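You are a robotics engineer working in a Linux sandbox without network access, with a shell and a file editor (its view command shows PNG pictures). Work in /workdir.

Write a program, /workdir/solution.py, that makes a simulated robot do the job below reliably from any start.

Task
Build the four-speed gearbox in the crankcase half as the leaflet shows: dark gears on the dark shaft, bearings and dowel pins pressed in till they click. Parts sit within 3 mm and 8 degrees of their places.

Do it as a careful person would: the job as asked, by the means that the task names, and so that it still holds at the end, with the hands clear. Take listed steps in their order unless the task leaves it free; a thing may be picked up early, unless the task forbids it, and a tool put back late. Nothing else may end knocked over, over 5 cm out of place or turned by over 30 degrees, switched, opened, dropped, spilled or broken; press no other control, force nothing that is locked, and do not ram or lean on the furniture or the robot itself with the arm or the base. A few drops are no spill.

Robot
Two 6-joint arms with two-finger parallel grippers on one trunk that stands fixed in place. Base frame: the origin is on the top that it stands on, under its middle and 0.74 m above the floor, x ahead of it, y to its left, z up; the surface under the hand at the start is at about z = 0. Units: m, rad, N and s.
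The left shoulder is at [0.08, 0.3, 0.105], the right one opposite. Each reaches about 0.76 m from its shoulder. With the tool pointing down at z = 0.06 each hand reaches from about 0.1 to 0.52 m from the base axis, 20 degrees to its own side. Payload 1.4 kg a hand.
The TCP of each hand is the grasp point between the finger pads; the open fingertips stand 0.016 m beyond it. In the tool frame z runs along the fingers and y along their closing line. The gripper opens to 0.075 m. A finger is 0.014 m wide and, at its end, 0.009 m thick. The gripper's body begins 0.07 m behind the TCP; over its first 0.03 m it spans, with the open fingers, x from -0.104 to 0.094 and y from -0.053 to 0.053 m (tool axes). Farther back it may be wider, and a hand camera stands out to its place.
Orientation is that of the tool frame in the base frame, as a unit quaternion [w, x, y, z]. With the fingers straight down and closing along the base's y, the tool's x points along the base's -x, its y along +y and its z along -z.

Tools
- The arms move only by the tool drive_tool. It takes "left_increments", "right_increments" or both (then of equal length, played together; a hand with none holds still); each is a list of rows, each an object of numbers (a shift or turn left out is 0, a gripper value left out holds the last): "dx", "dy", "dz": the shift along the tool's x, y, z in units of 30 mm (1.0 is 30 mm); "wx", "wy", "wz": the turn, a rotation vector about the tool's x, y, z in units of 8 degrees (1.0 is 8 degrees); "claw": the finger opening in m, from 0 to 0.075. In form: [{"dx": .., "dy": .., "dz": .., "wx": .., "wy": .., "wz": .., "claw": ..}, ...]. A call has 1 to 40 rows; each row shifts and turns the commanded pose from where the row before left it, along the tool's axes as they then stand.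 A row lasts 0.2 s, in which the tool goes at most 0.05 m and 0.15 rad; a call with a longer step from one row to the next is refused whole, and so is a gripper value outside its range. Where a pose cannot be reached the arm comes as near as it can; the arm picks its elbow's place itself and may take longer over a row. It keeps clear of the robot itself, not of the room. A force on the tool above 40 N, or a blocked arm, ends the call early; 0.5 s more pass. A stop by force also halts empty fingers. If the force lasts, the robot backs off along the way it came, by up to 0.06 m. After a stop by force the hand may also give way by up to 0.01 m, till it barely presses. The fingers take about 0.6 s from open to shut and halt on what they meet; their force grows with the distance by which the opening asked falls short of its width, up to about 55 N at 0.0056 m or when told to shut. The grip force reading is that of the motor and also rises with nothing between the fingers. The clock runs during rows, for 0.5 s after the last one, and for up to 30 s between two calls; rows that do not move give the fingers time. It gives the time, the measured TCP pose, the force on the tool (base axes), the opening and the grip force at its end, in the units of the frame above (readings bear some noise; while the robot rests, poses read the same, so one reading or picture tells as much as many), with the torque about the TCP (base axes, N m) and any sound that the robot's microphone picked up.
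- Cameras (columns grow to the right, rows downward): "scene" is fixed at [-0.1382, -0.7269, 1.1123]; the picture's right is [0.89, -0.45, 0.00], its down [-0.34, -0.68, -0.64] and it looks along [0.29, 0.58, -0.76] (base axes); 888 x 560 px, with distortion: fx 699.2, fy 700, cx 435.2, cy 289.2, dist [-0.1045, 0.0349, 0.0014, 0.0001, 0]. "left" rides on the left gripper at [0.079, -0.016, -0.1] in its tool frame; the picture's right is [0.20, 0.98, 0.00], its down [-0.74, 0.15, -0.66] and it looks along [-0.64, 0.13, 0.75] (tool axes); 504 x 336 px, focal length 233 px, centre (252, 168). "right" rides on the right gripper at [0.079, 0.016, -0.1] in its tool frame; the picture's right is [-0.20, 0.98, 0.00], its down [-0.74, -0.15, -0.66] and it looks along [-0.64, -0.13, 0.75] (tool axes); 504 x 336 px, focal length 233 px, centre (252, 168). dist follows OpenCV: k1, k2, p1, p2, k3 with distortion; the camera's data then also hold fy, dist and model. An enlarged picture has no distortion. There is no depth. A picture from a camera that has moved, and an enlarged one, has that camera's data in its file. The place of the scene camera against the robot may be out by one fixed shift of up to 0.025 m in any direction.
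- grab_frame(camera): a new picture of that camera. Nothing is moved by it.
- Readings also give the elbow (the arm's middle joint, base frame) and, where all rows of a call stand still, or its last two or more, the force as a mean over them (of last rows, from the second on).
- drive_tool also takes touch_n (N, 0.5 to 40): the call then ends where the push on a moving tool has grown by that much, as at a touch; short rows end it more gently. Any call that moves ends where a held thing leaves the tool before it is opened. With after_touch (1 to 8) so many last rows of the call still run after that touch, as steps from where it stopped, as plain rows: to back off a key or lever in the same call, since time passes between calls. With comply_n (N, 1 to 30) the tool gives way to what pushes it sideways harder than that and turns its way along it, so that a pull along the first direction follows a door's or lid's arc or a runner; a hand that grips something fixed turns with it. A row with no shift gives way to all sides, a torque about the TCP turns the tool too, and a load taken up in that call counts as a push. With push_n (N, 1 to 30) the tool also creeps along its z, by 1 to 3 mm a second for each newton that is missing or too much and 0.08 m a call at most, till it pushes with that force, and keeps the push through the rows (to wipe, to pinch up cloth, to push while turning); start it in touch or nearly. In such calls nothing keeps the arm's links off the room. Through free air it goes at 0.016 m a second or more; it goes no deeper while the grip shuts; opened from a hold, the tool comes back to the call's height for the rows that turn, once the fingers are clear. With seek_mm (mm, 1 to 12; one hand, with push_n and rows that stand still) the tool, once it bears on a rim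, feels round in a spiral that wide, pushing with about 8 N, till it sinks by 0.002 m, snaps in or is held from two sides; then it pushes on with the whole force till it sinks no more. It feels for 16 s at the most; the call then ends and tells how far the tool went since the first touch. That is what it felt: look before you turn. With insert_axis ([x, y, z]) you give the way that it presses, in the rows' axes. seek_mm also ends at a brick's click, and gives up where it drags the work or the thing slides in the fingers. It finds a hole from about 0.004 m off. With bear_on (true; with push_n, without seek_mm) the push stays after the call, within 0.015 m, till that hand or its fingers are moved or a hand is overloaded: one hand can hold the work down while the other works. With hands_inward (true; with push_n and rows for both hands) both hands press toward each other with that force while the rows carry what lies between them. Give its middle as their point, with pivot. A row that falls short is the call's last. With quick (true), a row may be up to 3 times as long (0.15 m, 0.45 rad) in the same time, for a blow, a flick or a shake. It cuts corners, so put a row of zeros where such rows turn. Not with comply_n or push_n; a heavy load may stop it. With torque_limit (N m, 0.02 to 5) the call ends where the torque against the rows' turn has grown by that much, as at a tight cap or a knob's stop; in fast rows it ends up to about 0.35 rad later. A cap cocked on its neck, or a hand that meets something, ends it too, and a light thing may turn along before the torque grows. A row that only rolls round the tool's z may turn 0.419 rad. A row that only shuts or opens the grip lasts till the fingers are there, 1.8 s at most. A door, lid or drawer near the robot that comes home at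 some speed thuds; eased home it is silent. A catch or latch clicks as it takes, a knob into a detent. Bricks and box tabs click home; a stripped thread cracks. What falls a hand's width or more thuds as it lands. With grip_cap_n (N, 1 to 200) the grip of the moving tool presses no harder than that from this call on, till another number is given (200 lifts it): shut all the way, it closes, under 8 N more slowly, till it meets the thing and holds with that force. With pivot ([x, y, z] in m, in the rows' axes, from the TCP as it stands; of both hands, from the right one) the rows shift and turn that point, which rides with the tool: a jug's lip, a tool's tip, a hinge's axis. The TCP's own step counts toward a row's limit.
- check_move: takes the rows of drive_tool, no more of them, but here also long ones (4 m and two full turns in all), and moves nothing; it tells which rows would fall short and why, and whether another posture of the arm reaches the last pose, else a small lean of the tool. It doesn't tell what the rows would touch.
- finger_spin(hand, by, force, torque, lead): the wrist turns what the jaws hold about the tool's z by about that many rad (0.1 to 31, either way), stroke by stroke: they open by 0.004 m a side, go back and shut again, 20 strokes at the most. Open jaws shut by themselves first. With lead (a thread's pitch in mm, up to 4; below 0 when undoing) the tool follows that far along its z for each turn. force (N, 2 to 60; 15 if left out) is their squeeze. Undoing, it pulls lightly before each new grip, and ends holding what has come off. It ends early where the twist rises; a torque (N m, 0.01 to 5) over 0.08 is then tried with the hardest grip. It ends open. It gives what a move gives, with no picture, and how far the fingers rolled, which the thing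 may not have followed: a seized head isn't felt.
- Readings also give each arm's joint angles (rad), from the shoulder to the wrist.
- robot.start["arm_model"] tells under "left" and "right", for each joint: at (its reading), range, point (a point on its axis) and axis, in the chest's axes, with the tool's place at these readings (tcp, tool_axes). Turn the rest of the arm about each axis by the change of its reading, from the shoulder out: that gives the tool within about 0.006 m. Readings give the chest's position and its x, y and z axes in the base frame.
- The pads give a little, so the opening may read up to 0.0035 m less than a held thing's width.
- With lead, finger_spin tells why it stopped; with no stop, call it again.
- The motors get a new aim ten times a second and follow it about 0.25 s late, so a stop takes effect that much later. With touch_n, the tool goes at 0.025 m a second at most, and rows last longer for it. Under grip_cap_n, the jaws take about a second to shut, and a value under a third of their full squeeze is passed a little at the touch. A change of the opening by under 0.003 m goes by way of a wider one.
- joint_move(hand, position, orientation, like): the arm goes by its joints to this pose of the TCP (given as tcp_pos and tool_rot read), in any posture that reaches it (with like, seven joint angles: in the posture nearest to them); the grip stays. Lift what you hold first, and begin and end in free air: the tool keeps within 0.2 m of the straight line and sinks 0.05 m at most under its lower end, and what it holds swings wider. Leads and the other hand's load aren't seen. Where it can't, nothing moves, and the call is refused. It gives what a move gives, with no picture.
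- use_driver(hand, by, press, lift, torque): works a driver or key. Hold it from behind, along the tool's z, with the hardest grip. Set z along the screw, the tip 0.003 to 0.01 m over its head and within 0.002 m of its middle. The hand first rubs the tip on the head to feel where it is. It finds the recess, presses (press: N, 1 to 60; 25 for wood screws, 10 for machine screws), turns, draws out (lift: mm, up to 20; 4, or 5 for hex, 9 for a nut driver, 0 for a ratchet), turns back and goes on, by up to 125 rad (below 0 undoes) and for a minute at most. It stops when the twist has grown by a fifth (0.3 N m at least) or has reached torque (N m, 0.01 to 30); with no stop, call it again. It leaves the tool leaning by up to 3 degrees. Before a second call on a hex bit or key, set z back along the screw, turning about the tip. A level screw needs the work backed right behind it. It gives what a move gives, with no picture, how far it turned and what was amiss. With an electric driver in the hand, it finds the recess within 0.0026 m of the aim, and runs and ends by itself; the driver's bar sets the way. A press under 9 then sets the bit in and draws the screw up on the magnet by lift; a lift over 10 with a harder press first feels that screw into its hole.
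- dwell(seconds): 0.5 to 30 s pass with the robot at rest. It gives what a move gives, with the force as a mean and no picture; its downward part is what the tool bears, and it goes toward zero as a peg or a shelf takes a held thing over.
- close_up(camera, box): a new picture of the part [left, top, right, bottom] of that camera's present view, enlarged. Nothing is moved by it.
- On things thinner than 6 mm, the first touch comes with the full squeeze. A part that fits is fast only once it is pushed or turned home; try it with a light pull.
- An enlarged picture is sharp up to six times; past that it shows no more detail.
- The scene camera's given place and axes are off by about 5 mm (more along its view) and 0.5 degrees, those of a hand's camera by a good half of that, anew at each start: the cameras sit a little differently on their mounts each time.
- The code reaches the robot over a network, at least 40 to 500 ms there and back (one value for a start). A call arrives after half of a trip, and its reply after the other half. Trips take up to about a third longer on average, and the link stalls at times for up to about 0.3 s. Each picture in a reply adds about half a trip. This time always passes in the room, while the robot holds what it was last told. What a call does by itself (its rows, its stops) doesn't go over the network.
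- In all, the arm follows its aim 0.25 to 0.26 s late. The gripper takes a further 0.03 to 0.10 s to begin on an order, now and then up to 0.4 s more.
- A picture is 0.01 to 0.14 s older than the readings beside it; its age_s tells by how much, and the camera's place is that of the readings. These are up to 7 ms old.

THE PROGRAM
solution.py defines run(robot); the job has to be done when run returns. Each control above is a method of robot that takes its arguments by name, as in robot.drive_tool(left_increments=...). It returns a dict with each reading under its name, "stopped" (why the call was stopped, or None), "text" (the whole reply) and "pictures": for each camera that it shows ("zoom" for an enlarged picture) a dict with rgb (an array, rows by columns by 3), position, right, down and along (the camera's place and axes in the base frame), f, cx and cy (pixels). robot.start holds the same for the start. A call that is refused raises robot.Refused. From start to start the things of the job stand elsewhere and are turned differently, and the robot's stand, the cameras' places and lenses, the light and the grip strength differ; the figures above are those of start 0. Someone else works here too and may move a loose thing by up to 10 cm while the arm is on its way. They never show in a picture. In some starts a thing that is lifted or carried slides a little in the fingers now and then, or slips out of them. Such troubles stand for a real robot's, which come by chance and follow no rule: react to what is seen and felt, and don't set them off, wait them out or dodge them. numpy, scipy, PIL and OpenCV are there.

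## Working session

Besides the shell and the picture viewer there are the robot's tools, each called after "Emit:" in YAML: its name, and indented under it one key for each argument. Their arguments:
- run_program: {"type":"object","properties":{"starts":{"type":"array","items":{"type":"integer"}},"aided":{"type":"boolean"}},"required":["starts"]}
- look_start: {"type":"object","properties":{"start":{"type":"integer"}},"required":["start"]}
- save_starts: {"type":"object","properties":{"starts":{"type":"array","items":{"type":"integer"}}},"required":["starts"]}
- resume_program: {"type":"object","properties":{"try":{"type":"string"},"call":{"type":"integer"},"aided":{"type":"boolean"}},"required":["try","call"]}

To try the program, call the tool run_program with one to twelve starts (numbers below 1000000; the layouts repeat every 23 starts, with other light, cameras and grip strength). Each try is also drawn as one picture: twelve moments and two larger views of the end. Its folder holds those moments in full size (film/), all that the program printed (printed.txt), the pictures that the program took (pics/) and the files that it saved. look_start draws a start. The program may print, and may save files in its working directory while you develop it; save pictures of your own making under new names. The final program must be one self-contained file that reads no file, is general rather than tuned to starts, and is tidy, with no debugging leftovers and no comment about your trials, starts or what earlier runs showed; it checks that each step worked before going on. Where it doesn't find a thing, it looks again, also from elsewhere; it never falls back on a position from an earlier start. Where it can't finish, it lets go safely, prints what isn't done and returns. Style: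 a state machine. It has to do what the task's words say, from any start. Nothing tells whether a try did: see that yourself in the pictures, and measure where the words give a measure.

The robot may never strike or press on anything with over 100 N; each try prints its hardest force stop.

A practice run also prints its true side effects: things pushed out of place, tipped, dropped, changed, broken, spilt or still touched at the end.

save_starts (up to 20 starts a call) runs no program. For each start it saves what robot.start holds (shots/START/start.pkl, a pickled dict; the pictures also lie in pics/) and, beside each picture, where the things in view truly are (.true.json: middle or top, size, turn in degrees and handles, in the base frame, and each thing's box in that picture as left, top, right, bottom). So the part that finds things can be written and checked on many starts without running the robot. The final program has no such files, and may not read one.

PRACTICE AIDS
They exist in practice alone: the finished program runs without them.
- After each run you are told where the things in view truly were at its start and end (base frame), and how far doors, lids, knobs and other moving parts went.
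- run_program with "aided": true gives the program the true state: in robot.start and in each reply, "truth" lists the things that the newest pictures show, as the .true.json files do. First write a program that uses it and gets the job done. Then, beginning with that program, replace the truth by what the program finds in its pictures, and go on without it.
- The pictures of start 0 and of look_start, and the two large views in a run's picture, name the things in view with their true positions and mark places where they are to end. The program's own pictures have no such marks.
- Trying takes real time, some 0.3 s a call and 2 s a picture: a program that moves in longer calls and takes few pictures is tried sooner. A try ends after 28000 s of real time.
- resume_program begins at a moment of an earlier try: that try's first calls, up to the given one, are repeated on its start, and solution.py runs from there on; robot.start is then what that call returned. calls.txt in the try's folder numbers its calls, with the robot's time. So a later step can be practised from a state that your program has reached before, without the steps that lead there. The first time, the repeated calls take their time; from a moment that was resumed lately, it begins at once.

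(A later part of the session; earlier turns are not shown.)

```bash
cd /workdir; cat src/e_arm.py
```

```text
# ---------------------------------------------------------------- the robot

DOWN = about(1, np.pi)
JOINT_LOW = np.array([-2.583, -1.535, 0.035, -1.535, 0.035, -2.059])
JOINT_HIGH = np.array([3.019, 2.059, 3.054, 1.535, 3.106, 2.059])
UPPER_ARM, FOREARM, WRIST, TOOL = 0.264, np.array([0.245, 0, 0.06]), 0.074, np.array([0.044, 0, 0.1662])
WIDEST = 0.075
TIP_BACK, TIP_FRONT, TIP = -6.5 * MM, 5.3 * MM, 16.7 * MM


def shoulder(side):
    return np.array([0.06, 0.3 * side, 0.105])


def links(side, joints):
    """The frames of the upper arm, the forearm, the wrist and the tool."""
    q = np.moveaxis(joints, -1, 0)
    upper = pose(shoulder(side)) @ about(2, -side * q[0]) @ pose([0.02, 0, 0]) @ about(1, q[1])
    fore = upper @ pose(UPPER_ARM * UP) @ about(1, q[2] - np.pi / 2)
    wrist = fore @ pose(FOREARM) @ about(1, q[3] - np.pi / 2) @ pose(-WRIST * UP)
    return upper, fore, wrist, wrist @ about(0, side * (q[4] - np.pi / 2)) @ about(2, side * q[5]) @ DOWN @ pose(TOOL)


def solve(side, frames):
    """The joint angles for these tool frames; not a number where they are out of reach."""
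    x, y, z = np.moveaxis(apply(frames, -TOOL) - shoulder(side), -1, 0)
    yaw = np.arctan2(y, x)
    hand = about(2, -yaw) @ frames @ DOWN
    pitch = np.arctan2(hand[..., 0, 2], hand[..., 2, 2])
    out, up, reach = np.hypot(x, y) - 0.02 + WRIST * np.sin(pitch), z + WRIST * np.cos(pitch), np.linalg.norm(FOREARM)
    cosine = (out ** 2 + up ** 2 - UPPER_ARM ** 2 - reach ** 2) / (2 * UPPER_ARM * reach)
    bend = np.arccos(np.where(np.abs(cosine) <= 1, cosine, np.nan))
    lift = np.arctan2(out, up) - np.arctan2(reach * np.sin(bend), UPPER_ARM + reach * cosine)
    elbow = bend + np.arctan2(FOREARM[2], FOREARM[0])
    return np.stack([-side * yaw, lift, elbow, pitch + np.pi - lift - elbow,
                     np.pi / 2 - side * np.arcsin(np.clip(hand[..., 1, 2], -1, 1)),
                     side * np.arctan2(hand[..., 1, 0], hand[..., 1, 1])], -1)


def joint_room(joints):
    """How far a posture is from the nearest joint limit or from the stretched elbow."""
    room = np.minimum(joints - JOINT_LOW, JOINT_HIGH - joints).min(-1)
    return np.nan_to_num(np.minimum(room, 0.5 * (joints[..., 2] - 0.45)), nan=-1.0)


class Fingers:
    """The two fingers as the hand camera sees them, in the tool frame."""
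    SECTIONS = [(15.3, -5.5, 3.3), (-12, -31, 8), (-45, -75, 22), (-61, -95, 25)]
    middle = np.zeros(3)
    grain, teeth = 0.5 * MM, 0

    def __init__(self, opening):
        self.half = opening / 2 / MM
        self.pieces = [Convex([(x, side * (self.half + y), z) for z, back, thick in pair
                               for x in (back, 5) for y in (0, thick)])
                       for side in (-1, 1) for pair in zip(self.SECTIONS, self.SECTIONS[1:])]

    def edges(self, eye):
        curves = []
        for side in (-1, 1):
            lines = [[(4.7, 3.3, 13.8), (4.7, 8.0, -12), (4.7, 22.1, -45.2)], [(5, 1, 15.3), (5, 2.4, 15.3)]]
            if side * eye[1] < (self.half - 2) * MM:
                lines += [[(3.5, 0, 14.5), (-4.5, 0, 14.5)], [(-9.9, 0, 11.8), (-42, 1.4, -25.2)]]
            if abs(eye[1] - side * self.half * MM) > 2 * MM:
                lines.append([(4.7, 0, 13.8), (4.7, 2.3, -35.2)])
            curves += [polyline((np.array(line) + [0, self.half, 0]) * [MM, side * MM, MM], 1.2 * MM) for line in lines]
        return joined(curves)

    def hides(self, points, eye, margin):
        return np.any([piece.hides(points, eye, margin) for piece in self.pieces], 0)


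class Calibration:
    """Learns from things seen with the hand camera how far the arm truly is from its readings.

    Its values are the joints' offsets and gains, the wrist's sag, the stand's pose and a local rest at the tool."""
    REST = np.array([0, 0.4, 1.3, 1.4, np.pi / 2, 0])
    LOCAL = np.r_[[1.0 * MM] * 3, [0.3 * DEG] * 3]
    SPREAD = np.r_[np.array([0.6, 0.5, 0.5, 2.5, 1.8, 2.5] + [0.5] * 6 + [1.0]) * DEG,
                   np.array([18, 18, 4]) * MM, np.array([0.4, 0.7, 0.4]) * DEG, LOCAL]

    def __init__(self, side):
        self.side, self.values, self.covariance = side, np.zeros(len(self.SPREAD)), np.diag(self.SPREAD ** 2)
        self.learnt_at = None

    def offsets(self, joints, values):
        offsets = values[:6] + values[6:12] * np.sin(joints - self.REST)
        offsets[..., 3] += values[12] * np.sin(joints[..., 1:4].sum(-1))
        return offsets

    def stand(self, values):
        return nudged(pose(shoulder(self.side)), values[13:19]) @ pose(-shoulder(self.side))

    def tool(self, joints, values=None):
        joints, values = np.asarray(joints), self.values if values is None else values
        return nudged(self.stand(values) @ links(self.side, joints + self.offsets(joints, values))[-1], values[19:])

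    def joints(self, frames):
        local = nudged(np.eye(4), self.values[19:])
        true = solve(self.side, inverse(self.stand(self.values)) @ frames @ inverse(local))
        return true - self.offsets(true - self.offsets(true, self.values), self.values)

    def learn(self, joints, seen, expected, noise):
        """A Kalman update: the thing with this pose in the tool frame stands at expected."""
        def miss(values):
            return twist_between(expected, self.tool(joints, values) @ seen)
        if self.learnt_at is not None:
            kept = np.r_[np.ones(19), np.full(6, 0.95 * np.exp(-np.linalg.norm(joints - self.learnt_at) / 0.25))]
            self.values = self.values * kept
            self.covariance = self.covariance * np.outer(kept, kept) + np.diag((1 - kept ** 2) * self.SPREAD ** 2)
        values = self.values
        for _ in range(2):
            slope = np.stack([(miss(values + 1e-6 * step) - miss(values)) / 1e-6 for step in np.eye(len(values))], 1)
            surprise = miss(values) + slope @ (self.values - values)
            total = slope @ self.covariance @ slope.T + noise
            excess = max(0.0, surprise @ np.linalg.solve(total, surprise) / 12 - 1)
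            covariance = self.covariance + np.diag(np.r_[np.zeros(19), excess * self.LOCAL ** 2])
            gain = covariance @ slope.T @ np.linalg.inv(slope @ covariance @ slope.T + noise)
            values = self.values - gain @ surprise
        self.values, self.covariance, self.learnt_at = values, covariance - gain @ slope @ covariance, joints


class Interrupted(Exception):
    """A move ended early."""


def row(twist):
    return dict(zip(("dx", "dy", "dz", "wx", "wy", "wz"), map(float, twist / np.repeat([0.03, 8 * DEG], 3))))


class Arm:
    """One arm with its gripper and camera. Frames are in the bench frame, as calibrated so far.

    A joint moves only once its aim leads it by more than a dead band, whose middle and width are learnt on the way;
    at the shoulder both grow with the arm's reach."""
    STIFFNESS = np.array([80, 80, 80, 40, 15, 15.0])
    LEVERS = np.array([0.4, 0.35, 0.35, 0.24, 0.17, 0.05])
    PROBES = 1e-6 * np.vstack([np.zeros(6), np.eye(6)])
    SHOULDER, FINE = 1, [1, 3, 4]

    def __init__(self, robot, name):
        self.robot, self.name, self.side = robot, name, 1 if name == "left" else -1
        self.calibration = Calibration(self.side)
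        self.clicked = self.popped = False
        self.load, self.friction = 0.0, 2.5
        self.note(robot.start)
        self.commanded = self.reading
        self.sag, self.band = np.array([0, -4, -3, 0, 0, 0]) * 1e-3, np.array([5, 19, 15, 14, 11, 10]) * 1e-3
        self.lens = View(robot.start["pictures"][name])
        self.stated_mount = inverse(self.commanded) @ self.lens.pose
        self.mount = self.stated_mount

    def note(self, reply):
        w, x, y, z = reply[self.name + "_tool_rot"]
        tool = pose(reply[self.name + "_tcp_pos"], Rotation.from_quat([x, y, z, w]).as_matrix())
        self.posture = list(map(float, reply[self.name + "_joint angles"]))
        self.joints = np.nanmean([solve(self.side, tool), np.delete(self.posture, 2)], 0)
        self.opening = reply[self.name + "_gripper_width"]
        self.force = np.array(reply.get(self.name + "_mean force") or reply[self.name + "_wrist_force"])
        heard = str(reply.get("heard"))
        self.clicked = self.clicked or "snap" in heard or "click" in heard
        self.popped = self.popped or "pop" in heard

    @property
    def reading(self):
        return links(self.side, self.joints)[-1]

    @property
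    def tool(self):
        return self.calibration.tool(self.joints)

    @property
    def aim(self):
        return solve(self.side, self.commanded)

    @property
    def foot(self):
        return self.calibration.stand(self.calibration.values) @ pose(shoulder(self.side))

    def joints_for(self, frames):
        return self.calibration.joints(frames)

    def slopes(self, point):
        """How a point of the tool moves with each joint."""
        places = apply(self.calibration.tool(self.joints + self.PROBES), point)
        return (places[1:] - places[0]) / 1e-6

    def strain(self, joints):
        """By how much each joint's sag and dead band are scaled in a posture."""
        reach = np.linalg.norm((links(self.side, joints)[2][:3, 3] - shoulder(self.side))[:2])
        return np.where(np.arange(6) == self.SHOULDER, max(reach / 0.33, 0.45), 1.0)

    def balanced(self, joints):
        """The aim that holds a posture against sag and load, in the middle of the dead bands."""
        heights = links(self.side, joints + self.PROBES)[-1][:, 2, 3]
        return joints + self.sag * self.strain(joints) + self.load * (heights[1:] - heights[0]) / 1e-6 / self.STIFFNESS

    def anchor(self):
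        """Makes the present pose the commanded one, which the robot changes untold where it stops or falls short."""
        reading = self.reading
        x, y, z, w = Rotation.from_matrix(reading[:3, :3]).as_quat().tolist()
        with suppress(self.robot.Refused):
            self.note(self.robot.joint_move(hand=self.name, position=reading[:3, 3].tolist(), orientation=[w, x, y, z],
                                            like=self.posture))
            self.commanded = reading

    def reaches(self, frame):
        """Asks the robot whether it would go straight to a frame."""
        twist = twist_between(self.commanded, links(self.side, self.joints_for(frame))[-1])
        return "fall short" not in self.robot.check_move(**{self.name + "_increments": [row(twist)]})["text"]

    def send(self, rows):
        reply = self.robot.drive_tool(**{self.name + "_increments": rows})
        self.note(reply)
        if reply["stopped"]:
            self.commanded = self.reading
            raise Interrupted(reply["stopped"])

    def command(self, aims, opening=None, rest=1):
        """Takes the commanded pose through these joint postures, in steps as fine as the robot takes them."""
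        rows, commanded = [], self.commanded
        for end in links(self.side, np.array(aims))[-1]:
            twist = twist_between(commanded, end)
            count = int(max(np.linalg.norm(twist[:3]) / 0.049, np.linalg.norm(twist[3:]) / 0.148)) + 1
            for station in between(commanded, end, np.arange(1, count + 1) / count):
                step = twist_between(commanded, station).round(4)
                commanded = nudged(commanded, step)
                rows.append((row(step), commanded))
        rows += [({}, commanded) for _ in range(rest)]
        if opening is not None:
            rows[0][0]["claw"] = float(min(opening, WIDEST))
        for first in range(0, len(rows), 40):
            batch = rows[first:first + 40]
            try:
                self.send([increments for increments, _ in batch])
            except self.robot.Refused as refusal:
                raise Interrupted(str(refusal)) from refusal
            self.commanded = batch[-1][1]

    def follow(self, path, opening=None, rest=1, free=True, leading=None):
        """Drives through postures, leading each joint by its dead band; free tells that nothing should be touched."""
        start = last = self.joints
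        if leading is None:
            leading = np.clip((self.aim - self.balanced(start)) / (self.band * self.strain(start)), -1, 1)
        aims, turn = [], start
        for joints in path:
            turn = np.where((joints - last) * (last - turn) < 0, last, turn)
            leading = np.clip(leading + (joints - last) * self.LEVERS / (0.3 * MM), -1, 1)
            aims.append(self.balanced(joints) + self.band * self.strain(joints) * leading)
            last = joints
        self.command(aims, opening, rest)
        if self_room(self.side, np.array(aims), hand_balls(self.side, self.opening)).min() < 4 * MM:
            self.anchor()
        if free:
            self.check_free(last)
            surprise = np.clip((last - self.joints) / self.strain(last), -0.008, 0.008) * (np.abs(leading) == 1)
            telling = ((self.joints - turn) * leading > 0.004) | (surprise * leading > 0.003)
            self.sag = np.clip(self.sag + 0.25 * surprise * telling, -0.025, 0.025)
            self.band = np.clip(self.band + 0.12 * surprise * leading * telling, 0.002, 0.035)

    def check_free(self, goal):
        """Makes sure that the tool has reached a posture and feels no more than the usual friction."""
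        force, limit = np.linalg.norm(self.force), 5 + 3.5 * self.friction
        self.friction += 0.1 * (min(force, limit) - self.friction)
        if force > limit or np.linalg.norm((links(self.side, goal)[-1] - self.reading)[:3, 3]) > 0.025:
            raise Interrupted("something holds the hand back")

    def line(self, goal, stride=0.01, **options):
        """Moves the tool straight to a frame."""
        twist = twist_between(self.tool, goal)
        count = int(max(np.linalg.norm(twist[:3]), 0.2 * np.linalg.norm(twist[3:])) / stride) + 1
        path = self.joints_for(between(self.tool, goal, np.arange(1, count + 1) / count))
        if np.isnan(path).any() or joint_room(path[-1]) < -0.1:
            raise Interrupted("out of reach")
        self.follow(np.clip(path, JOINT_LOW + 0.02, JOINT_HIGH - 0.02), **options)

    def nudge(self, change, rows=1, free=True):
        """Turns some joints, while friction holds the others still."""
        self.follow(self.joints + np.outer(np.arange(1, rows + 1) / rows, change), free=free, leading=np.sign(change))

    def fine_change(self, point, target):
        """The turns of shoulder and wrist that bring a point of the tool to a target, and how far each moves it."""
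        slopes, change = self.slopes(point), np.zeros(6)
        change[self.FINE] = np.linalg.solve(slopes[self.FINE].T, target - apply(self.tool, point))
        return change, np.abs(change) * np.linalg.norm(slopes, axis=1)

    def centre(self, point, target, height, tolerance, tries=7, free=True):
        """Brings a point of the tool to a height over a target, so that the shoulder alone would take it there."""
        for _ in range(tries):
            change, ways = self.fine_change(point, target)
            lift = self.slopes(point)[self.SHOULDER, 2]
            change[self.SHOULDER] += height / lift
            ways[self.SHOULDER] = abs(change[self.SHOULDER] * lift)
            amiss = ways > np.where(np.arange(6) == self.SHOULDER, tolerance[1], tolerance[0])
            if not amiss.any():
                return True
            self.nudge(change * amiss, free=free)
        return False

    def lower(self, point, height, free=False):
        """Takes a point of the tool down or up to a height with the shoulder alone, which keeps it over its place."""
        way = height - apply(self.tool, point)[2]
        change = np.eye(6)[self.SHOULDER] * way / self.slopes(point)[self.SHOULDER, 2]
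        self.nudge(change, int(abs(way) / (2.5 * MM)) + 1, free)

    def bear(self, newtons):
        """Stretches the soft joints so that the fingertips press straight down with this force."""
        change = self.slopes(TIP * UP) @ (self.force - newtons * UP) / self.STIFFNESS
        self.command(self.aim + np.outer([0.33, 0.67, 1], change))

    def ease(self):
        """Takes back what the arm presses with."""
        for _ in range(3):
            self.command([self.balanced(self.joints)], rest=0)
            if np.linalg.norm(self.force) < 6:
                break

    def press(self):
        """Presses down ever harder till something clicks; tells whether it did."""
        for newtons in (10, 16, 22, 27):
            if not self.clicked:
                self.bear(newtons)
        self.ease()
        return self.clicked

    def grip(self, opening):
        self.send([{"claw": float(min(opening, WIDEST))}])

    def look(self, points=None):
        """A picture from the resting hand's camera, enlarged round these points if they are given."""
        for _ in range(2):
            self.lens.pose = self.tool @ self.mount
            view = take_picture(self.robot, self.name, self.lens, points)
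            drift = twist_between(self.reading @ self.stated_mount, view.pose)
            if np.linalg.norm(drift[:3]) < 1.8 * MM:
                break
            self.send([{}])
        self.stated_mount = nudged(self.stated_mount, 0.2 * np.clip(drift, -1.8 * MM, 1.8 * MM))
        self.joints = solve(self.side, view.pose @ inverse(self.stated_mount))
        view.pose, view.blockers = self.tool @ self.mount, [(Fingers(self.opening), self.tool)]
        return view

    def find_fingers(self):
        """Measures where the camera truly sits from the outline of the fingers."""
        for view in (self.lens, self.look()):
            view.pose, view.blockers = self.mount, []
            fit = locate(view, Fingers(self.opening), np.eye(4), [4 * MM] * 3 + [0.3 * DEG] * 3, 8 * MM)
            if fit.quality > 0.55:
                self.mount = inverse(fit.frame) @ self.mount
                return

    def learn(self, view, fit, expected, doubt):
        """Improves the calibration by a fit of a thing known to be at expected, give or take doubt along and about
        the bench's axes. The view and the fit move along."""
        before, axes = self.tool, np.kron(np.eye(2), expected[:3, :3])
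        noise = np.linalg.inv(fit.information + np.diag([1e3] * 3 + [1.0] * 3)) + axes.T @ np.diag(np.square(doubt)) @ axes
        self.calibration.learn(self.joints, inverse(before) @ fit.frame, expected, noise)
        change = self.tool @ inverse(before)
        fit.frame = change @ fit.frame
        view.pose, view.blockers[0] = change @ view.pose, (Fingers(self.opening), self.tool)


def take_picture(robot, camera, whole, points):
    """The camera's picture, enlarged as far as these points allow; whole is a full view from the same place."""
    if points is not None:
        pixels = np.clip(whole.project(np.asarray(points)), 0, whole.size)
        low, high = pixels.min(0), pixels.max(0)
        share = max(((high - low) / whole.size).max(), 1 / 6)
        if share < 0.9:
            corner = np.clip((low + high - share * whole.size) / 2, 0, (1 - share) * whole.size)
            box = [int(round(value)) for value in (*corner, *(corner + share * whole.size))]
            return View(robot.close_up(camera=camera, box=box)["pictures"]["zoom"])
    return View(robot.grab_frame(camera=camera)["pictures"][camera])
```

```bash
cd /workdir; cat src/i_hand.py
```

```text
# ---------------------------------------------------------------- a hand at work

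class Unseen(Interrupted):
    """A thing is not seen where it should be."""


class Hand(Arm):
    """An arm that knows the bench: it finds its way there, measures things with its camera and may hold a part."""
    CASE_SPREAD = [0.02, 0.02, 0.02, 4 * DEG, 4 * DEG, 6 * DEG]
    SPAN = 0.12

    def __init__(self, robot, name, bench):
        self.bench, self.barred = bench, []
        self.part = self.carried = None
        super().__init__(robot, name)

    @property
    def hold(self):
        return squared(self.carried, LEFT)

    @property
    def holding(self):
        return self.part is not None and self.opening > 4 * MM

    def send(self, rows):
        super().send(rows)
        if self.part is not None and not self.holding:
            raise Interrupted("the part has slipped out")

    def take(self, part):
        self.part, self.carried, self.load = part, inverse(self.tool) @ part.frame, part.kind.weight
        part.propped = False

    def part_with(self):
        """Counts the part as no longer held, and gives it with the pose that it had in the fingers."""
        part, part.frame = self.part, self.tool @ self.carried
        self.part, self.carried, self.load = None, None, 0.0
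        return part

    def let_go(self, rise):
        """Opens the fingers a little and lifts them off what they held."""
        self.ease()
        self.grip(self.opening + 2 * RELEASE_PLAY + 2 * MM)
        self.rise(rise)

    def rise(self, way, opening=None):
        """Takes the fingertips straight up."""
        stations = [self.joints, *ascent(self, self.tool, apply(self.tool, TIP * UP)[2] + way, TIP * UP)]
        if np.isnan(stations).any():
            raise Interrupted("out of reach")
        self.follow(paced(self, np.array(stations), np.full(len(stations), 5 * MM)), opening)

    def balls(self, opening=None):
        """Balls that cover the hand, also with its fingers at another opening, and what it holds."""
        balls = [hand_balls(self.side, width) for width in (self.opening, opening) if width is not None]
        return np.vstack(balls if self.part is None else [*balls, part_balls(self.part.shape, self.carried)])

    def travel(self, joints, opening=None):
        """Goes to a posture. A part is carried low if all tall things are known; fingers move only in the clear."""
        pivot, balls = TIP * UP if self.part is None else self.carried[:3, 3], self.balls(opening)
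        path = route(self, self.bench, joints, balls, pivot, self.part is not None and self.bench.charted)
        if opening is not None and abs(opening - self.opening) > 2 * MM:
            first = np.argmax(np.minimum(clearance(self.bench, self.calibration.tool([self.joints, *path]), balls), 0.012))
            if first:
                self.follow(path[:first + 1])
                path = path[first - 1:] if first == len(path) else path[first:]
        self.follow(path, opening, rest=2)

    def overlook(self, point, turn=0.0):
        """Goes where the camera overlooks the bench round a point."""
        near_case = np.linalg.norm((point - self.bench.case[:3, 3])[:2]) < 0.25
        self.travel(vantage(self, point, 0.18 if near_case else 0.15, turn), WIDEST)

    def view(self, points, without=None):
        view = self.look(points)
        view.blockers += self.bench.blockers(without)
        if self.part is not None and without is not self.part:
            view.blockers.append((self.part.shape, self.tool @ self.carried))
        return view

    def could_see(self, part):
        """Whether nothing on the bench should hide much of a part from the camera."""
        self.lens.pose, self.lens.blockers = self.tool @ self.mount, self.bench.blockers(part)
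        outline, _ = part.shape.edges(apply(inverse(part.frame), self.lens.eye))
        return self.lens.sees(apply(part.frame, outline)).mean() > 0.65

    def sight_case(self, radius=0.012):
        """Corrects the calibration by a look at the case; tells whether it was seen."""
        case = self.bench.case
        view = self.view(box(case @ pose(CASE.middle), 0.08 + radius, 0))
        view.blockers = [blocker for blocker in view.blockers if blocker[0] is not CASE]
        fit = locate(view, CASE, case, self.CASE_SPREAD, radius)
        if fit.quality < 0.7:
            wider = locate(view, CASE, case, self.CASE_SPREAD, 1.5 * radius, 6,
                           starts=variants(view, CASE, case, 4 * DEG, 0.05))
            fit = max(fit, wider, key=lambda fit: fit.quality)
        if fit.quality < 0.56 or fit.count < 100:
            return False
        self.learn(view, fit, case, [0.2 * MM] * 3 + [0.1 * DEG] * 3)
        return True

    def sight_loose(self, part, first):
        """Looks at a part on the bench and corrects its place and the calibration; gives the view if it is seen."""
        radius, spread = (0.025, [6 * MM] * 3 + [2 * DEG] * 2) if first else (7 * MM, [1.5 * MM] * 3 + [0.7 * DEG] * 2)
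        if part.propped:
            self.sight_case()
        view = self.view(box(part.frame, part.shape.radius + radius, part.shape.height), part)
        starts = slewed(part, np.arange(-6, 7, 2) * DEG) if first and not part.standing else None
        if first and part.propped:
            starts, spread = variants(view, part.shape, part.frame, 6 * DEG, 0.04), FREE_SPREAD[:5]
        fit = locate(view, part.shape, part.frame, [*spread, 1], radius, starts=starts)
        if fit.quality < (0.5 if not part.kind.slight else 0.45 if first else 0.33) or fit.count < 25:
            return None
        if part.kind.slight and not part.propped:
            seen, resting = apply(np.array([fit.frame, part.resting(fit.frame)]), part.kind.grip * UP)
            fit.frame = pose(view.on_plane(view.project(seen), resting[2]) - seen) @ fit.frame
        elif not part.propped:
            expected = part.resting(fit.frame)
            unmoved = first and part.standing and np.linalg.norm((expected - part.frame)[:2, 3]) < 0.015
            sway = 10 if not part.standing else 2 * DEG if part.in_holder else 0.4 * DEG
            expected[:2, 3] = part.frame[:2, 3]
            self.learn(view, fit, expected, [3 * MM if unmoved else 1] * 2 + [0.5 * MM, sway, sway, 10])
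        part.frame, part.evidence = part.resting(fit.frame), outline_evidence(part, fit)
        return view

    def sight_held(self, points=()):
        """Measures how the part sits in the fingers, in which it may have slid; gives the view."""
        part = self.part
        view = self.view([*box(self.tool @ self.carried, part.shape.radius + 8 * MM, part.shape.height), *points], part)
        frame = self.tool @ self.carried
        fit = locate(view, part.shape, frame, [3 * MM] * 3 + [4 * DEG] * 2 + [1], 8 * MM)
        if fit.quality < 0.62:
            swung = self.tool @ pose(TIP * UP) @ about(1, np.arange(-24, 25, 6) * DEG) @ pose(-TIP * UP) @ self.carried
            wider = locate(view, part.shape, frame, [8 * MM] * 3 + [12 * DEG] * 2 + [1], 15 * MM, 5, starts=list(swung))
            fit = wider if wider.quality > fit.quality + 0.08 else fit
        if fit.quality < 0.48 or fit.count < 25:
            raise Unseen("the part in the fingers")
        if part.kind.slight and lean(inverse(frame) @ fit.frame) < 8 * DEG:
            fit.frame = pose(likeliest_shift(view, *apply(np.array([frame, fit.frame]), part.shape.middle))) @ frame
        self.carried = inverse(self.tool) @ fit.frame
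        view.blockers.append((part.shape, fit.frame))
        return view

    def sight_built(self, part, reach):
        """The pose of a part in the case, which may lean or sit up to reach above its place; None if it is not seen."""
        view = self.view(box(part.frame, part.shape.radius + 0.012, part.shape.height + reach), part)
        starts, long = list(raised(part.frame, np.arange(0, reach + MM, 8 * MM))), part.shape.height > 0.05
        if long:
            starts += [part.frame @ about(2, yaw) @ about(0, tip) @ about(2, -yaw)
                       for tip in (3 * DEG, 6 * DEG) for yaw in np.arange(8) * np.pi / 4]
        fit = locate(view, part.shape, part.frame, [2 * MM, 2 * MM, 6 * MM + reach / 4, 4 * DEG, 4 * DEG, 1], 7 * MM, 4,
                     starts=starts)
        if fit.quality < 0.45 or fit.count < 25 or fit.frame[2, 3] < part.frame[2, 3] - (6 if long else 3.5) * MM:
            return None
        seated = long and fit.frame[2, 3] < part.frame[2, 3] + 3 * MM and measure_lean(view, part, fit.frame)
        return part.frame if seated else fit.frame


def likeliest_shift(view, expected, seen):
    """How a held part has moved that lies somewhere on the line of sight to seen: hardly at all, or straight up or down."""
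    shifts = seen - expected + np.outer(np.arange(-15, 15, 0.1) * MM, unit(seen - view.eye))
    misses = (shifts / (0.7 * MM)) ** 2
    return shifts[np.argmin(misses[:, :2].sum(1) + np.minimum(misses[:, 2], 4 + misses[:, 2] / 30))]


def measure_lean(view, part, guess):
    """Measures how a tall part leans whose foot sits in the case; tells whether it could."""
    blockers = view.blockers
    view.blockers = [blocker for blocker in blockers if blocker[1] is not part.frame]
    foot, top = part.frame[:3, 3], part.shape.height * UP

    def pinned(frame):
        return pose(foot, swing(frame[:3, 2], unit(apply(frame, top) - foot)) @ frame[:3, :3])
    spread = [0.3 * MM, 0.3 * MM, 0.7 * MM, 3 * DEG, 3 * DEG, 1]
    fits = [refine(view, part.shape, pinned(frame), spread, 4, upright(pinned(frame)))
            for _, frame in slide(view, part.shape, pinned(guess), 6 * MM, 3)]
    view.blockers = blockers
    fit = max(fits, key=lambda fit: fit.quality, default=Fit(part.frame))
    measured = fit.quality > 0.5 and fit.count >= 25
    if measured:
        part.frame = pinned(fit.frame)
    return measured
```

```bash
cd /workdir; cat src/g_choice.py
```

```text
# ---------------------------------------------------------------- choosing how to handle a part

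TILTS = np.array([-46, -40, -34, -28, -22, -16, -10, -5, 0, 5, 10, 15, 20, 25, 30, 34, 38, 42, 47, 52, 58]) * DEG
SPINS, LEAN = np.arange(-180, 180, 12) * DEG, 6.5 * DEG
PICK_PLAY, RELEASE_PLAY, MARGIN = 7 * MM, 4 * MM, 2.2 * MM
LOOK_RISE, HOVER = 22 * MM, 5.5 * MM
AWKWARD, HOPELESS = 9.0, 60.0


def fingertips_at(point, tilt):
    """The tool frame that is tilted from straight down and has the lowest edge of its fingertips level with a point."""
    across = (-0.5 + 6 * np.sin(tilt)) * MM
    corner = max((TIP_BACK - across) * np.sin(tilt), (TIP_FRONT - across) * np.sin(tilt))
    return pose(point + corner * UP) @ about(1, -tilt) @ DOWN @ pose([-across, 0, -TIP])


def holds_of(part):
    """The poses in the tool frame that the part can have when it is gripped as it rests."""
    kind = part.kind
    if part.standing:
        return np.array([inverse(fingertips_at(kind.grip * UP, tilt)) for tilt in TILTS])
    lying = about(1, lean(part.frame)) if part.propped else kind.lying
    point = apply(lying, max(kind.grip + 2 * MM, kind.shape.height / 2) * UP)
    point[2] = point[2] - 4 * MM if part.propped else max(point[2] - 9 * MM, 2.4 * MM)
    return np.array([inverse(pose(point) @ about(2, turn) @ fingertips_at(np.zeros(3), tilt)) @ lying
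                     for turn in (0, np.pi) for tilt in TILTS[TILTS > -30 * DEG]])


def cramped_holds(part):
    """More holds for a low part close to an arm's base: the hand leans to either side and stays a little back."""
    lift = 0.7 * np.sin(LEAN) * (pick_opening(part.kind) / 2 + 5 * MM)
    point = np.array([0.13 * part.shape.radius, 0, part.kind.grip + lift])
    return np.array([inverse(pose(point) @ about(0, side * LEAN) @ fingertips_at(np.zeros(3), tilt))
                     for side in (-1, 1) for tilt in TILTS[TILTS < 20 * DEG]])


def pressing_holds(kind):
    """The same for a part whose top the lowest edge of the fingertips touches."""
    edges = np.interp(TILTS, [-4 * DEG, 4 * DEG], [TIP_BACK, TIP_FRONT])
    return np.array([inverse(pose(kind.shape.height * UP) @ about(1, -tilt) @ DOWN @ pose([-edge, 0, -TIP]))
                     for tilt, edge in zip(TILTS, edges)])


def pick_rise(part):
    """How far above its grip the hand stops to look at a part."""
    return (part.shape.height - part.kind.grip if part.standing else 2 * part.shape.radius) + LOOK_RISE


def pick_opening(kind):
    return min(kind.width + 2 * PICK_PLAY, WIDEST)


@dataclass
class Rating:
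    """For each hold and each spin of a part: its frame, the cost, and how far above that frame the hand must stop."""
    frames: np.ndarray
    cost: np.ndarray
    short: np.ndarray


def rate(hand, seat, holds, opening, rise, sights, allowed, without=None):
    """Rates the ways of holding a part at its seat. The hand may stop short of it by what is allowed, must be free to
    rise, and should see the sights."""
    seats = seat @ about(2, SPINS if stands(seat) else np.array([0, np.pi]))
    frames = seats @ inverse(holds)[:, None]
    joints, above_joints = hand.joints_for(frames), hand.joints_for(raised(frames, rise))
    room = np.minimum(joint_room(joints), joint_room(above_joints))
    for barred in hand.barred:
        room[np.linalg.norm((frames - barred)[..., :3, :] * [1, 1, 1, 20], axis=(-1, -2)) < 0.6] = -1
    cost, short = np.full(room.shape, np.inf), np.zeros(room.shape)
    columns, balls = near(hand.bench.columns(without), seat[None, :3, 3], 0.22), hand_balls(hand.side, opening)
    blockers = [(shape, inverse(frame)) for shape, frame in hand.bench.blockers(without)
                if np.linalg.norm(frame[:2, 3] - seat[:2, 3]) < 0.15]
    for index in zip(*np.nonzero(room > 0.03)):
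        beside, above = gaps(columns, moved_balls(frames[index], balls))
        stops = [max(0.0, np.where(beside < margin, MARGIN - above, 0).max()) for margin in (MARGIN, 0.0)]
        spare = self_room(hand.side, np.array([joints[index], above_joints[index]]), balls).min()
        if stops[1] > allowed or spare < -3 * MM:
            continue
        tight = stops[0] > allowed
        short[index] = stops[int(tight)]
        crowding = np.exp(-clearances(columns, beside, above + short[index]) / (6 * MM)).sum()
        camera = raised(frames[index], rise) @ hand.mount
        bearings = apply(inverse(camera), sights)
        hidden = np.any([(np.abs(bearings[:, :2]) > bearings[:, 2:] * [1.0, 0.68]).any(1)] + [
            shape.hides(apply(back, sights), apply(back, camera[:3, 3]), -MM) for shape, back in blockers], 0)
        cramped = 5 * np.exp(-spare / (6 * MM)) + np.exp((joints[index][0] - 1.3) / 0.09)
        twisted = (joints[index][5] / 2.5) ** 2 + (joints[index][4] - np.pi / 2) ** 2
        cost[index] = (3 * crowding + 10 * tight + 3 * short[index] / allowed + 4 * hidden.mean() + cramped + twisted
                       + 2 * np.exp(-room[index] / 0.06))
    return Rating(seats, cost, short)


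def rate_loose(hand, part, holds, without, allowed=1.5 * MM):
    """Rates picking a part from where it rests on the bench, or setting it down there."""
    sights = apply(part.frame, circle(part.shape.drums[0][0], part.shape.height, np.inf)[0])
    allowed += 2.5 * MM * part.propped
    return rate(hand, part.seat, holds, pick_opening(part.kind), pick_rise(part), sights, allowed, without)


def rate_step(hand, step, holds, slack=0.0):
    """Rates putting a part into its place in the case."""
    mouth = apply(CASE.spot(step.hole, step.entry), circle(8 * MM, 0, np.inf)[0])
    sights = apply(hand.bench.case, np.vstack([mouth, CASE.rim[0][::20]]))
    return rate(hand, hand.bench.case @ step.spot, holds, KINDS[step.kind].width + 2 * RELEASE_PLAY,
                step.depth + LOOK_RISE, sights, step.leeway + slack)


@dataclass
class Plan:
    """Which hand takes which part, how the part is spun and held there, and the stop on the bench if it needs one."""
    hand: Arm
    part: Part
    spin: np.ndarray
    hold: np.ndarray
    cost: float
    stop: Part = None

    @property
    def pick(self):
        return self.part.seat @ self.spin @ inverse(self.hold)


def combine(hand, part, holds, pick, put, final):
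    """The cheapest plan that picks and puts with one and the same hold; the final put wants the hand near upright."""
    tilts = np.arctan2(-holds[:, 0, 2], -holds[:, 2, 2])
    awkward = ((tilts - 8 * DEG) / (18 * DEG)) ** 2 + final * (tilts / (30 * DEG)) ** 6 + 2 * (holds[:, 1, 2] / LEAN) ** 2
    costs = pick.cost.min(1) + put.cost.min(1) + part.standing * awkward
    best = np.argmin(costs)
    return Plan(hand, part, inverse(part.seat) @ pick.frames[np.argmin(pick.cost[best])], holds[best], costs[best])


def stops_for(bench, part):
    """The part as it could be set down on free places between the arms; a lying one also turned in steps."""
    case = bench.case[:3, 3]
    places = grid((0.18, case[1] - 0.35), (0.44, case[1] + 0.35))[::4, ::4].reshape(-1, 3)
    reach = np.array([np.linalg.norm(places - arm.foot[:3, 3], axis=1) for arm in bench.arms])
    span = part.shape.radius if part.standing else part.shape.height / 2
    costs = reach.max(0) + (reach.min(0) < 0.19) + np.exp((span - bench.room(places, part)) / 0.02)
    stops = []
    for _ in range(3):
        place = places[np.argmin(costs)]
        costs = np.where(np.linalg.norm(places - place, axis=1) < 0.05, np.inf, costs)
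        stops.append(Part(part.name, pose(place), part.evidence))
        if not part.standing:
            stops += [Part(part.name, pose(place) @ turn @ part.kind.lying, part.evidence)
                      for turn in about(2, np.arange(0, 360, 30) * DEG)]
    return stops


def drop_allowed(part):
    """From how high a part may be let go on the bench."""
    return 0.025 if part.standing and not part.kind.tall else 2.5 * MM


def holds_for(bench, part):
    cramped = min(np.linalg.norm((part.place - arm.foot[:3, 3])[:2]) for arm in bench.arms) < 0.125
    low = part.tidy and part.shape.height < 0.03
    return np.vstack([holds_of(part), cramped_holds(part)]) if cramped and low else holds_of(part)


def plan_step(bench, step, parts, current, early=False):
    """The best way to bring one of these parts to its place, if need be by way of a stop on the bench; a part that is
    fetched early goes no farther than that."""
    puts = {}

    def direct(hand, part, without):
        holds = holds_for(bench, part)
        key = hand, holds.tobytes()
        if key not in puts:
            puts[key] = rate_step(hand, step, holds)
        return combine(hand, part, holds, rate_loose(hand, part, holds, without), puts[key], True)
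    plans = [] if early else [direct(hand, part, part) for hand in bench.arms for part in parts]
    for part in parts if all(plan.cost > AWKWARD for plan in plans) else []:
        holds = holds_for(bench, part)
        picks = {hand: rate_loose(hand, part, holds, part) for hand in bench.arms}
        for stop in stops_for(bench, part):
            onward = min(direct(hand, stop, part).cost for hand in bench.arms)
            for hand, pick in picks.items():
                plan = combine(hand, part, holds, pick, rate_loose(hand, stop, holds, part, drop_allowed(stop)), False)
                plan.cost, plan.stop = 0.6 * plan.cost + onward + 3, stop
                plans.append(plan)
    return min(plans, key=lambda plan: plan.cost + 0.5 * (plan.hand is not current))


def pick_cost(bench, part):
    return min(rate_loose(hand, part, holds_of(part), part).cost.min() for hand in bench.arms)


def hemmed_in(bench, steps):
    """The loose parts that the growing gearbox will make much harder to pick, each with its step."""
    kinds, found = [step.kind for step in steps], []
    for part in bench.loose:
        if not part.in_holder and np.linalg.norm(part.place - apply(bench.case, CASE.middle)) < 0.17:
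            turn = kinds.index(part.name)
            with bench.after(steps[:turn]):
                later = pick_cost(bench, part)
            if later > 5 and later > pick_cost(bench, part) + 2:
                found.append((steps[turn], part))
    return found
```

```bash
cd /workdir; cat src/f_planner.py
```

```text
# ---------------------------------------------------------------- room to move

def column(frame, top, radius=0.0, half=(0.0, 0.0), slope=0.0):
    """An obstacle that rises from the bench: a rounded box in plan, whose top may slope along its x."""
    return [*frame[:2, 3], heading(frame[:2, 0]), *half, radius, top, slope]


def gaps(columns, balls):
    """How far each ball (x, y, z, radius) is beside and above each column."""
    x, y, yaw, half_u, half_v, radius, top, slope = columns.T.astype(np.float32)
    balls = balls.astype(np.float32)[..., None]
    dx, dy = balls[..., 0, :] - x, balls[..., 1, :] - y
    u, v = dx * np.cos(yaw) + dy * np.sin(yaw), dy * np.cos(yaw) - dx * np.sin(yaw)
    beside = np.hypot(np.maximum(np.abs(u) - half_u, 0), np.maximum(np.abs(v) - half_v, 0)) - radius
    above = balls[..., 2, :] - top - slope * np.clip(u, -half_u, half_u)
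    return beside - balls[..., 3, :], above - balls[..., 3, :]


def clearances(columns, beside, above):
    """The distance from each column to the nearest ball."""
    above = above / np.hypot(1, columns[:, 7]).astype(np.float32)
    return np.where(above > 0, np.hypot(np.maximum(beside, 0), above), np.maximum(beside, above)).min(-2)


@cache
def hand_balls(side, opening):
    """Balls that cover the fingers, the gripper's body and its camera, in the tool frame."""
    half, balls = opening / 2 / MM, []
    for z in (TIP / MM, 9, 2, -5, -12, -20, -28, -36, -45, -53):
        back, thick = (np.interp(z, [-61, TIP / MM], ends) for ends in ([-104, TIP_BACK / MM], [25, 7]))
        balls += [(x, sign * (half + y), z, 0) for x in np.linspace(back, 5, int((5 - back) / 11) + 2)
                  for y in (0, thick) for sign in (-1, 1)]
    wide = max(49, half + 21)
    balls += [(x, y, -66, 5) for x in np.linspace(-99, 5, 11) for y in np.linspace(-wide, wide, 11)]
    balls += [(x, y, -85, 10) for x in (-94, -47, 0) for y in (-43, 0, 43)]
    balls += [(-44, 0, z, 32) for z in (-110, -140)] + [(-44, 0, -175, 45), (79, -16 * side, -111, 17)]
    balls += [(x, -x * side / 5, -117, 6) for x in (0, 15, 30, 45, 58)]
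    return np.array(balls) * MM


def self_room(side, joints, balls):
    """How much nearer to the bases and to its own upper arm the robot would let a hand come in these postures."""
    upper, _, _, tool = links(side, joints)
    points = apply(tool, balls[:, :3])
    bases = np.maximum(np.abs(np.abs(points) - shoulder(1) * [1, 1, 0]) - [0.037, 0.105, 0.058], 0)
    beside = apply(inverse(upper), points)
    beside[..., 2] -= np.clip(beside[..., 2], 0, UPPER_ARM)
    return (np.minimum(np.linalg.norm(bases, axis=-1) - 0.005, np.linalg.norm(beside, axis=-1) - 0.047) - balls[:, 3]).min(-1)


def part_balls(shape, frame):
    balls = []
    for radius, low, high in shape.drums:
        if high - low > 3 * radius:
            balls += [(0, 0, z, radius) for z in np.linspace(low + radius, high - radius, 6)]
        else:
            balls += [(*point, 0) for z in (low, high) for point in circle(radius, z, np.inf)[0]]
    return moved_balls(frame, np.array(balls))


def moved_balls(frames, balls):
    centres = apply(frames, balls[:, :3])
    return np.concatenate([centres, np.broadcast_to(balls[:, 3:], centres[..., :1].shape)], -1)


class Bench:
    """What is known to be on the bench."""

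    def __init__(self):
        self.case = self.card = self.holder = None
        self.arms, self.loose, self.built = [], [], []

    @property
    def charted(self):
        """Whether it is known where all the long parts are."""
        known = [part.name for part in self.loose + self.built + [arm.part for arm in self.arms if arm.part]]
        return all(name in known for name, kind in KINDS.items() if kind.shape.height > 0.03)

    @contextmanager
    def after(self, steps):
        """For a while, the bench is as it will be after these steps."""
        loose, built = self.loose, self.built
        self.loose = [part for part in loose if part.name not in [step.kind for step in steps]]
        self.built = built + [Part(step.kind, self.case @ step.spot) for step in steps]
        yield
        self.loose, self.built = loose, built

    def columns(self, *without):
        """All obstacles, the bench itself first and then the robot's trunk and bases."""
        columns = [column(np.eye(4), 0, 5.0), column(np.eye(4), 1.0, 0.055)]
        for arm in self.arms:
            columns += [column(arm.foot, 0.2, 0.04), column(arm.foot, 0.004, 0.01, (0.014, 0.08))]
        if self.case is None:
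            return np.array(columns)
        x, y, half_x, half_y, top = np.array(Case.BOARD) * MM
        columns.append(column(self.case @ pose([x, y, 0]), top, 2 * MM, (half_x - 2 * MM, half_y - 2 * MM)))
        columns.append(column(self.case @ pose([0.012, 0.007, 0]), Case.FLOOR * MM, 0.02, (0.04, 0.064)))
        for start, end in zip(CASE.outline * MM, np.roll(CASE.outline, 1, 0) * MM):
            wall = self.case @ pose([*(start + end) / 2, 0]) @ about(2, heading(end - start))
            columns.append(column(wall, Case.RIM * MM, 3 * MM, (np.linalg.norm(end - start) / 2, 0)))
        for hole, (_, _, top, _, radius) in Case.HOLES.items():
            columns.append(column(self.case @ CASE.spot(hole, 0), top * MM, radius * MM))
        columns.append(column(self.card @ pose(CARD.middle), CARD.middle[2] + 0.01, 5 * MM,
                              (Card.DEPTH / 2 * MM, Card.WIDTH / 2 * MM), (Card.HIGH - Card.LOW) / Card.DEPTH))
        columns.append(column(self.card @ pose([Card.DEPTH * MM + 0.22, 0, 0]), 2.0, 0.2, (0, 2.0)))
        if self.holder is not None:
            columns.append(column(self.holder, 0.015, 2 * MM, (0.11, 0.045)))
        for part in self.loose + self.built:
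            if part not in without:
                for radius, low, high in part.shape.drums:
                    ends = apply(part.frame, [low * UP, high * UP])
                    run = ends[1] - ends[0]
                    columns.append(column(pose(ends.mean(0)) @ about(2, heading(run)),
                                          ends[:, 2].max() + radius * np.sin(lean(part.frame)), radius,
                                          (np.hypot(*run[:2]) / 2, 0)))
        return np.array(columns)

    def room(self, places, without=None):
        """How far each of these places is from the nearest obstacle."""
        return gaps(self.columns(without)[1:], np.c_[places, np.zeros(len(places))])[0].min(1)

    def support(self, places, radius):
        """The height of what a thing of this radius would come to rest on at each of these places."""
        beside, above = gaps(self.columns(), np.c_[places * [1, 1, 0], np.full(len(places), radius)])
        return np.where(beside < 0, -above - radius, 0).max(1)

    def gaps_round(self, part):
        """The low obstacles, and how far a part's outline and its core are beside and above them."""
        balls = np.vstack([part_balls(part.shape, part.frame), [*apply(part.frame, part.shape.middle), 8 * MM]])
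        columns = self.columns(*(other for other in self.loose if other.name == part.name))
        columns = columns[columns[:, 6] < 0.19]
        return columns, *gaps(columns, balls)

    def bears(self, part):
        """Whether a part could rest where it seems to be: neither inside of something nor in the air."""
        if part.in_holder:
            return self.holder is None or np.linalg.norm(part.place - self.holder[:3, 3]) < 0.1
        return abs(clearances(*self.gaps_round(part)).min()) < 8 * MM

    def props(self, part):
        return not part.in_holder and bool(self.gaps_round(part)[1][:, 1:].min() < MM)

    def fixed_blockers(self):
        return [(CASE, self.case), (CARD, self.card)] + [(part.shape, part.frame) for part in self.built]

    def blockers(self, without=None):
        return [(CASE, self.case)] + [(part.shape, part.frame) for part in self.loose + self.built if part is not without]


def near(columns, points, distance):
    beside, _ = gaps(columns, np.c_[points, np.zeros(len(points))])
    return columns[beside.min(0) < distance]


def clearance(bench, frames, balls, without=None):
    """For each of these tool frames, the distance from the balls to the nearest obstacle."""
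    columns = near(bench.columns(without), frames[:, :3, 3], 0.17)
    return np.array([clearances(columns, *gaps(columns, moved_balls(frame, balls))).min() for frame in frames])


# ---------------------------------------------------------------- ways through the air

def aloft(arm, frame, height, radius=1.0, pivot=np.zeros(3)):
    """The joints that bring a point of a tool frame up to a height and in to a radius. The tool is pitched outward as
    needed; near the base it swings about the wrist and gives way outward as it rises."""
    point = apply(frame, pivot)
    outward = (point - shoulder(arm.side)) * [1, 1, 0]
    place = point - unit(outward) * max(np.linalg.norm(outward) - radius, 0) + max(height - point[2], 0) * UP
    facing = about(2, heading(outward))
    frames = pose(place) @ facing @ about(1, -np.arange(0, 80, 2) * DEG) @ facing.T @ pose(-point) @ frame
    wrists = (apply(frames, -TOOL) - shoulder(arm.side)) @ unit(outward)
    frames = shifted(frames, unit(outward), np.maximum(min(wrists[0], 0.2) - wrists, 0))
    frame = frames[np.argmax(np.minimum(joint_room(arm.joints_for(frames)), 0.04))]
    joints = arm.joints_for(shifted(frame, unit(outward), np.linspace(0, min(0.6 * (place - point)[2], 0.05), 8)))
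    room = np.minimum(self_room(arm.side, joints, hand_balls(arm.side, 0.055)), 0.015)
    return joints[np.argmax(np.nan_to_num(room, nan=-1) + np.minimum(joint_room(joints), 0.02))]


def ascent(arm, frame, height, pivot):
    """Postures that take a point of a tool frame straight up to a height."""
    start = apply(frame, pivot)[2]
    return [aloft(arm, frame, level, pivot=pivot) for level in np.linspace(start, max(height, start), 6)[1:]]


def paced(arm, stations, strides):
    """Postures along a path, one for each row; each station has a longest stride, toward which the pace eases."""
    frames = links(arm.side, stations)[-1]
    shifts = np.linalg.norm(np.diff(frames[:, :3, 3], axis=0), axis=1)
    turns = np.linalg.norm(np.diff(frames[:, :3, :3], axis=0), axis=(1, 2)) / np.sqrt(2)
    ways = np.r_[0, np.cumsum(np.maximum(shifts, 0.31 * turns) + 1e-9)]
    fine = np.linspace(0, ways[-1], 200)
    paces = np.minimum((strides + 0.7 * np.abs(fine[:, None] - ways)).min(1), 0.036)
    rows = np.cumsum(fine[1] / paces)
    stops = np.interp(np.linspace(0, rows[-1], int(rows[-1]) + 2)[1:], rows, fine)
    return np.stack([np.interp(stops, ways, angles) for angles in stations.T], 1)


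def high_way(arm, ends, goal, pivot, height, radius):
    """Postures that take a point of the tool up to a height, across within a radius and down again."""
    up, down = (ascent(arm, frame, height, pivot) for frame in ends)
    corners = [up[-1], *(aloft(arm, frame, height, radius, pivot) for frame in ends), down[-1]]
    across = [np.linspace(start, end, count, endpoint=False)[1:]
              for start, end, count in zip(corners, corners[1:], (5, 20, 5))]
    return np.vstack([arm.joints, *up, across[0], corners[1], across[1], corners[2], across[2], *down[::-1], goal])


def skimming(bench, frames, balls, pivot):
    """How high a point of the tool must be along these frames: rising in good time, and only once."""
    levels = apply(frames, pivot)[:, 2]
    beside, above = gaps(near(bench.columns(), frames[:, :3, 3], 0.17), moved_balls(frames, balls))
    heights = levels + np.where(beside < 0.035, 0.03 - above, -1).max((1, 2))
    heights[[0, -1]] = np.maximum(heights, levels)[[0, -1]]
    return np.minimum(np.maximum.accumulate(heights), np.maximum.accumulate(heights[::-1])[::-1])


def low_ways(arm, bench, ends, goal, balls, pivot, ceiling):
    """Chains of postures that carry a part low over the bench, straight or in a bow, the lowest first."""
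    straight = arm.calibration.tool(np.linspace(arm.joints, goal, 28))
    aside = np.cross(UP, ends[1, :3, 3] - ends[0, :3, 3])
    options = []
    for bow in (0, 0.15, -0.15, 0.3, -0.3):
        frames = shifted(straight, bow * aside, np.sin(np.linspace(0, np.pi, len(straight))))
        heights = skimming(bench, frames, balls, pivot)
        options.append((heights.mean() + 0.05 * abs(bow), frames, np.minimum(heights, ceiling)))
    for _, frames, heights in sorted(options, key=lambda option: option[0])[:3]:
        frames = raised(frames, heights - apply(frames, pivot)[:, 2])
        across = np.array([aloft(arm, frame, 0, pivot=pivot) for frame in frames])
        if joint_room(across).min() > 0.02:
            up, down = (ascent(arm, frame, height, pivot) for frame, height in zip(ends, heights[[0, -1]]))
            steps = [np.linspace(start, end, 3)[1:] for start, end in zip(across, across[1:])]
            yield np.vstack([arm.joints, *up, *steps, *down[::-1], goal])


def ways(arm, bench, ends, goal, balls, pivot, low):
    """Ever higher ways between two tool frames; the high ones pass above all loose things, known or not."""
    points = apply(ends, pivot)
    hang = (points[:, 2] - apply(ends, balls[:, :3])[..., 2].min(1)).max()
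    if np.linalg.norm((points[1] - points[0])[:2]) < 0.05:
        yield high_way(arm, ends, goal, pivot, points[:, 2].max(), 1.0)
    if low:
        yield from low_ways(arm, bench, ends, goal, balls, pivot, 0.16 + hang)
    for height in (0.135, 0.165, 0.2):
        for radius in (1.0, 0.33):
            yield high_way(arm, ends, goal, pivot, height + hang, radius)


def route(arm, bench, goal, balls, pivot, low):
    """The path to a goal posture along the first way that is clear, or else along the clearest."""
    ends = np.array([arm.tool, arm.calibration.tool(goal)])
    best, best_slack = None, -np.inf
    for stations in ways(arm, bench, ends, goal, balls, pivot, low):
        if np.isnan(stations).any():
            continue
        frames = arm.calibration.tool(stations)
        clear = np.minimum(clearance(bench, frames, balls), self_room(arm.side, stations, balls) + 0.02)
        distances = np.linalg.norm(frames[:, None, :3, 3] - ends[:, :3, 3], axis=-1)
        slack = (clear - np.minimum((clear[[0, -1]] - 3 * MM + 0.15 * distances).min(1), 0.025)).min()
        slack = min(slack, 0.3 * (joint_room(stations[1:]).min() + 0.01))
        if slack > best_slack:
            strides = np.maximum(0.6 * clear, 8 * MM)
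            strides[[0, -1]] = 8 * MM
            best, best_slack = paced(arm, stations, strides), slack
        if slack >= 0:
            break
    if best is None:
        raise Interrupted("no way there")
    return best


def vantage(arm, point, height, turn=0.0):
    """A posture from which the hand camera overlooks the bench round a point, from a side given by turn."""
    outward = (point - shoulder(arm.side)) * [1, 1, 0]
    distance = np.linalg.norm(outward)
    place = shoulder(arm.side) * [1, 1, 0] + unit(outward) * np.clip(distance, 0.28, 0.53)
    inward = about(1, 2.2 * max(0.28 - distance, 0))
    return aloft(arm, pose(place) @ about(2, heading(outward) + turn) @ pose([-0.13, 0, 0]) @ inward @ DOWN, height)
```

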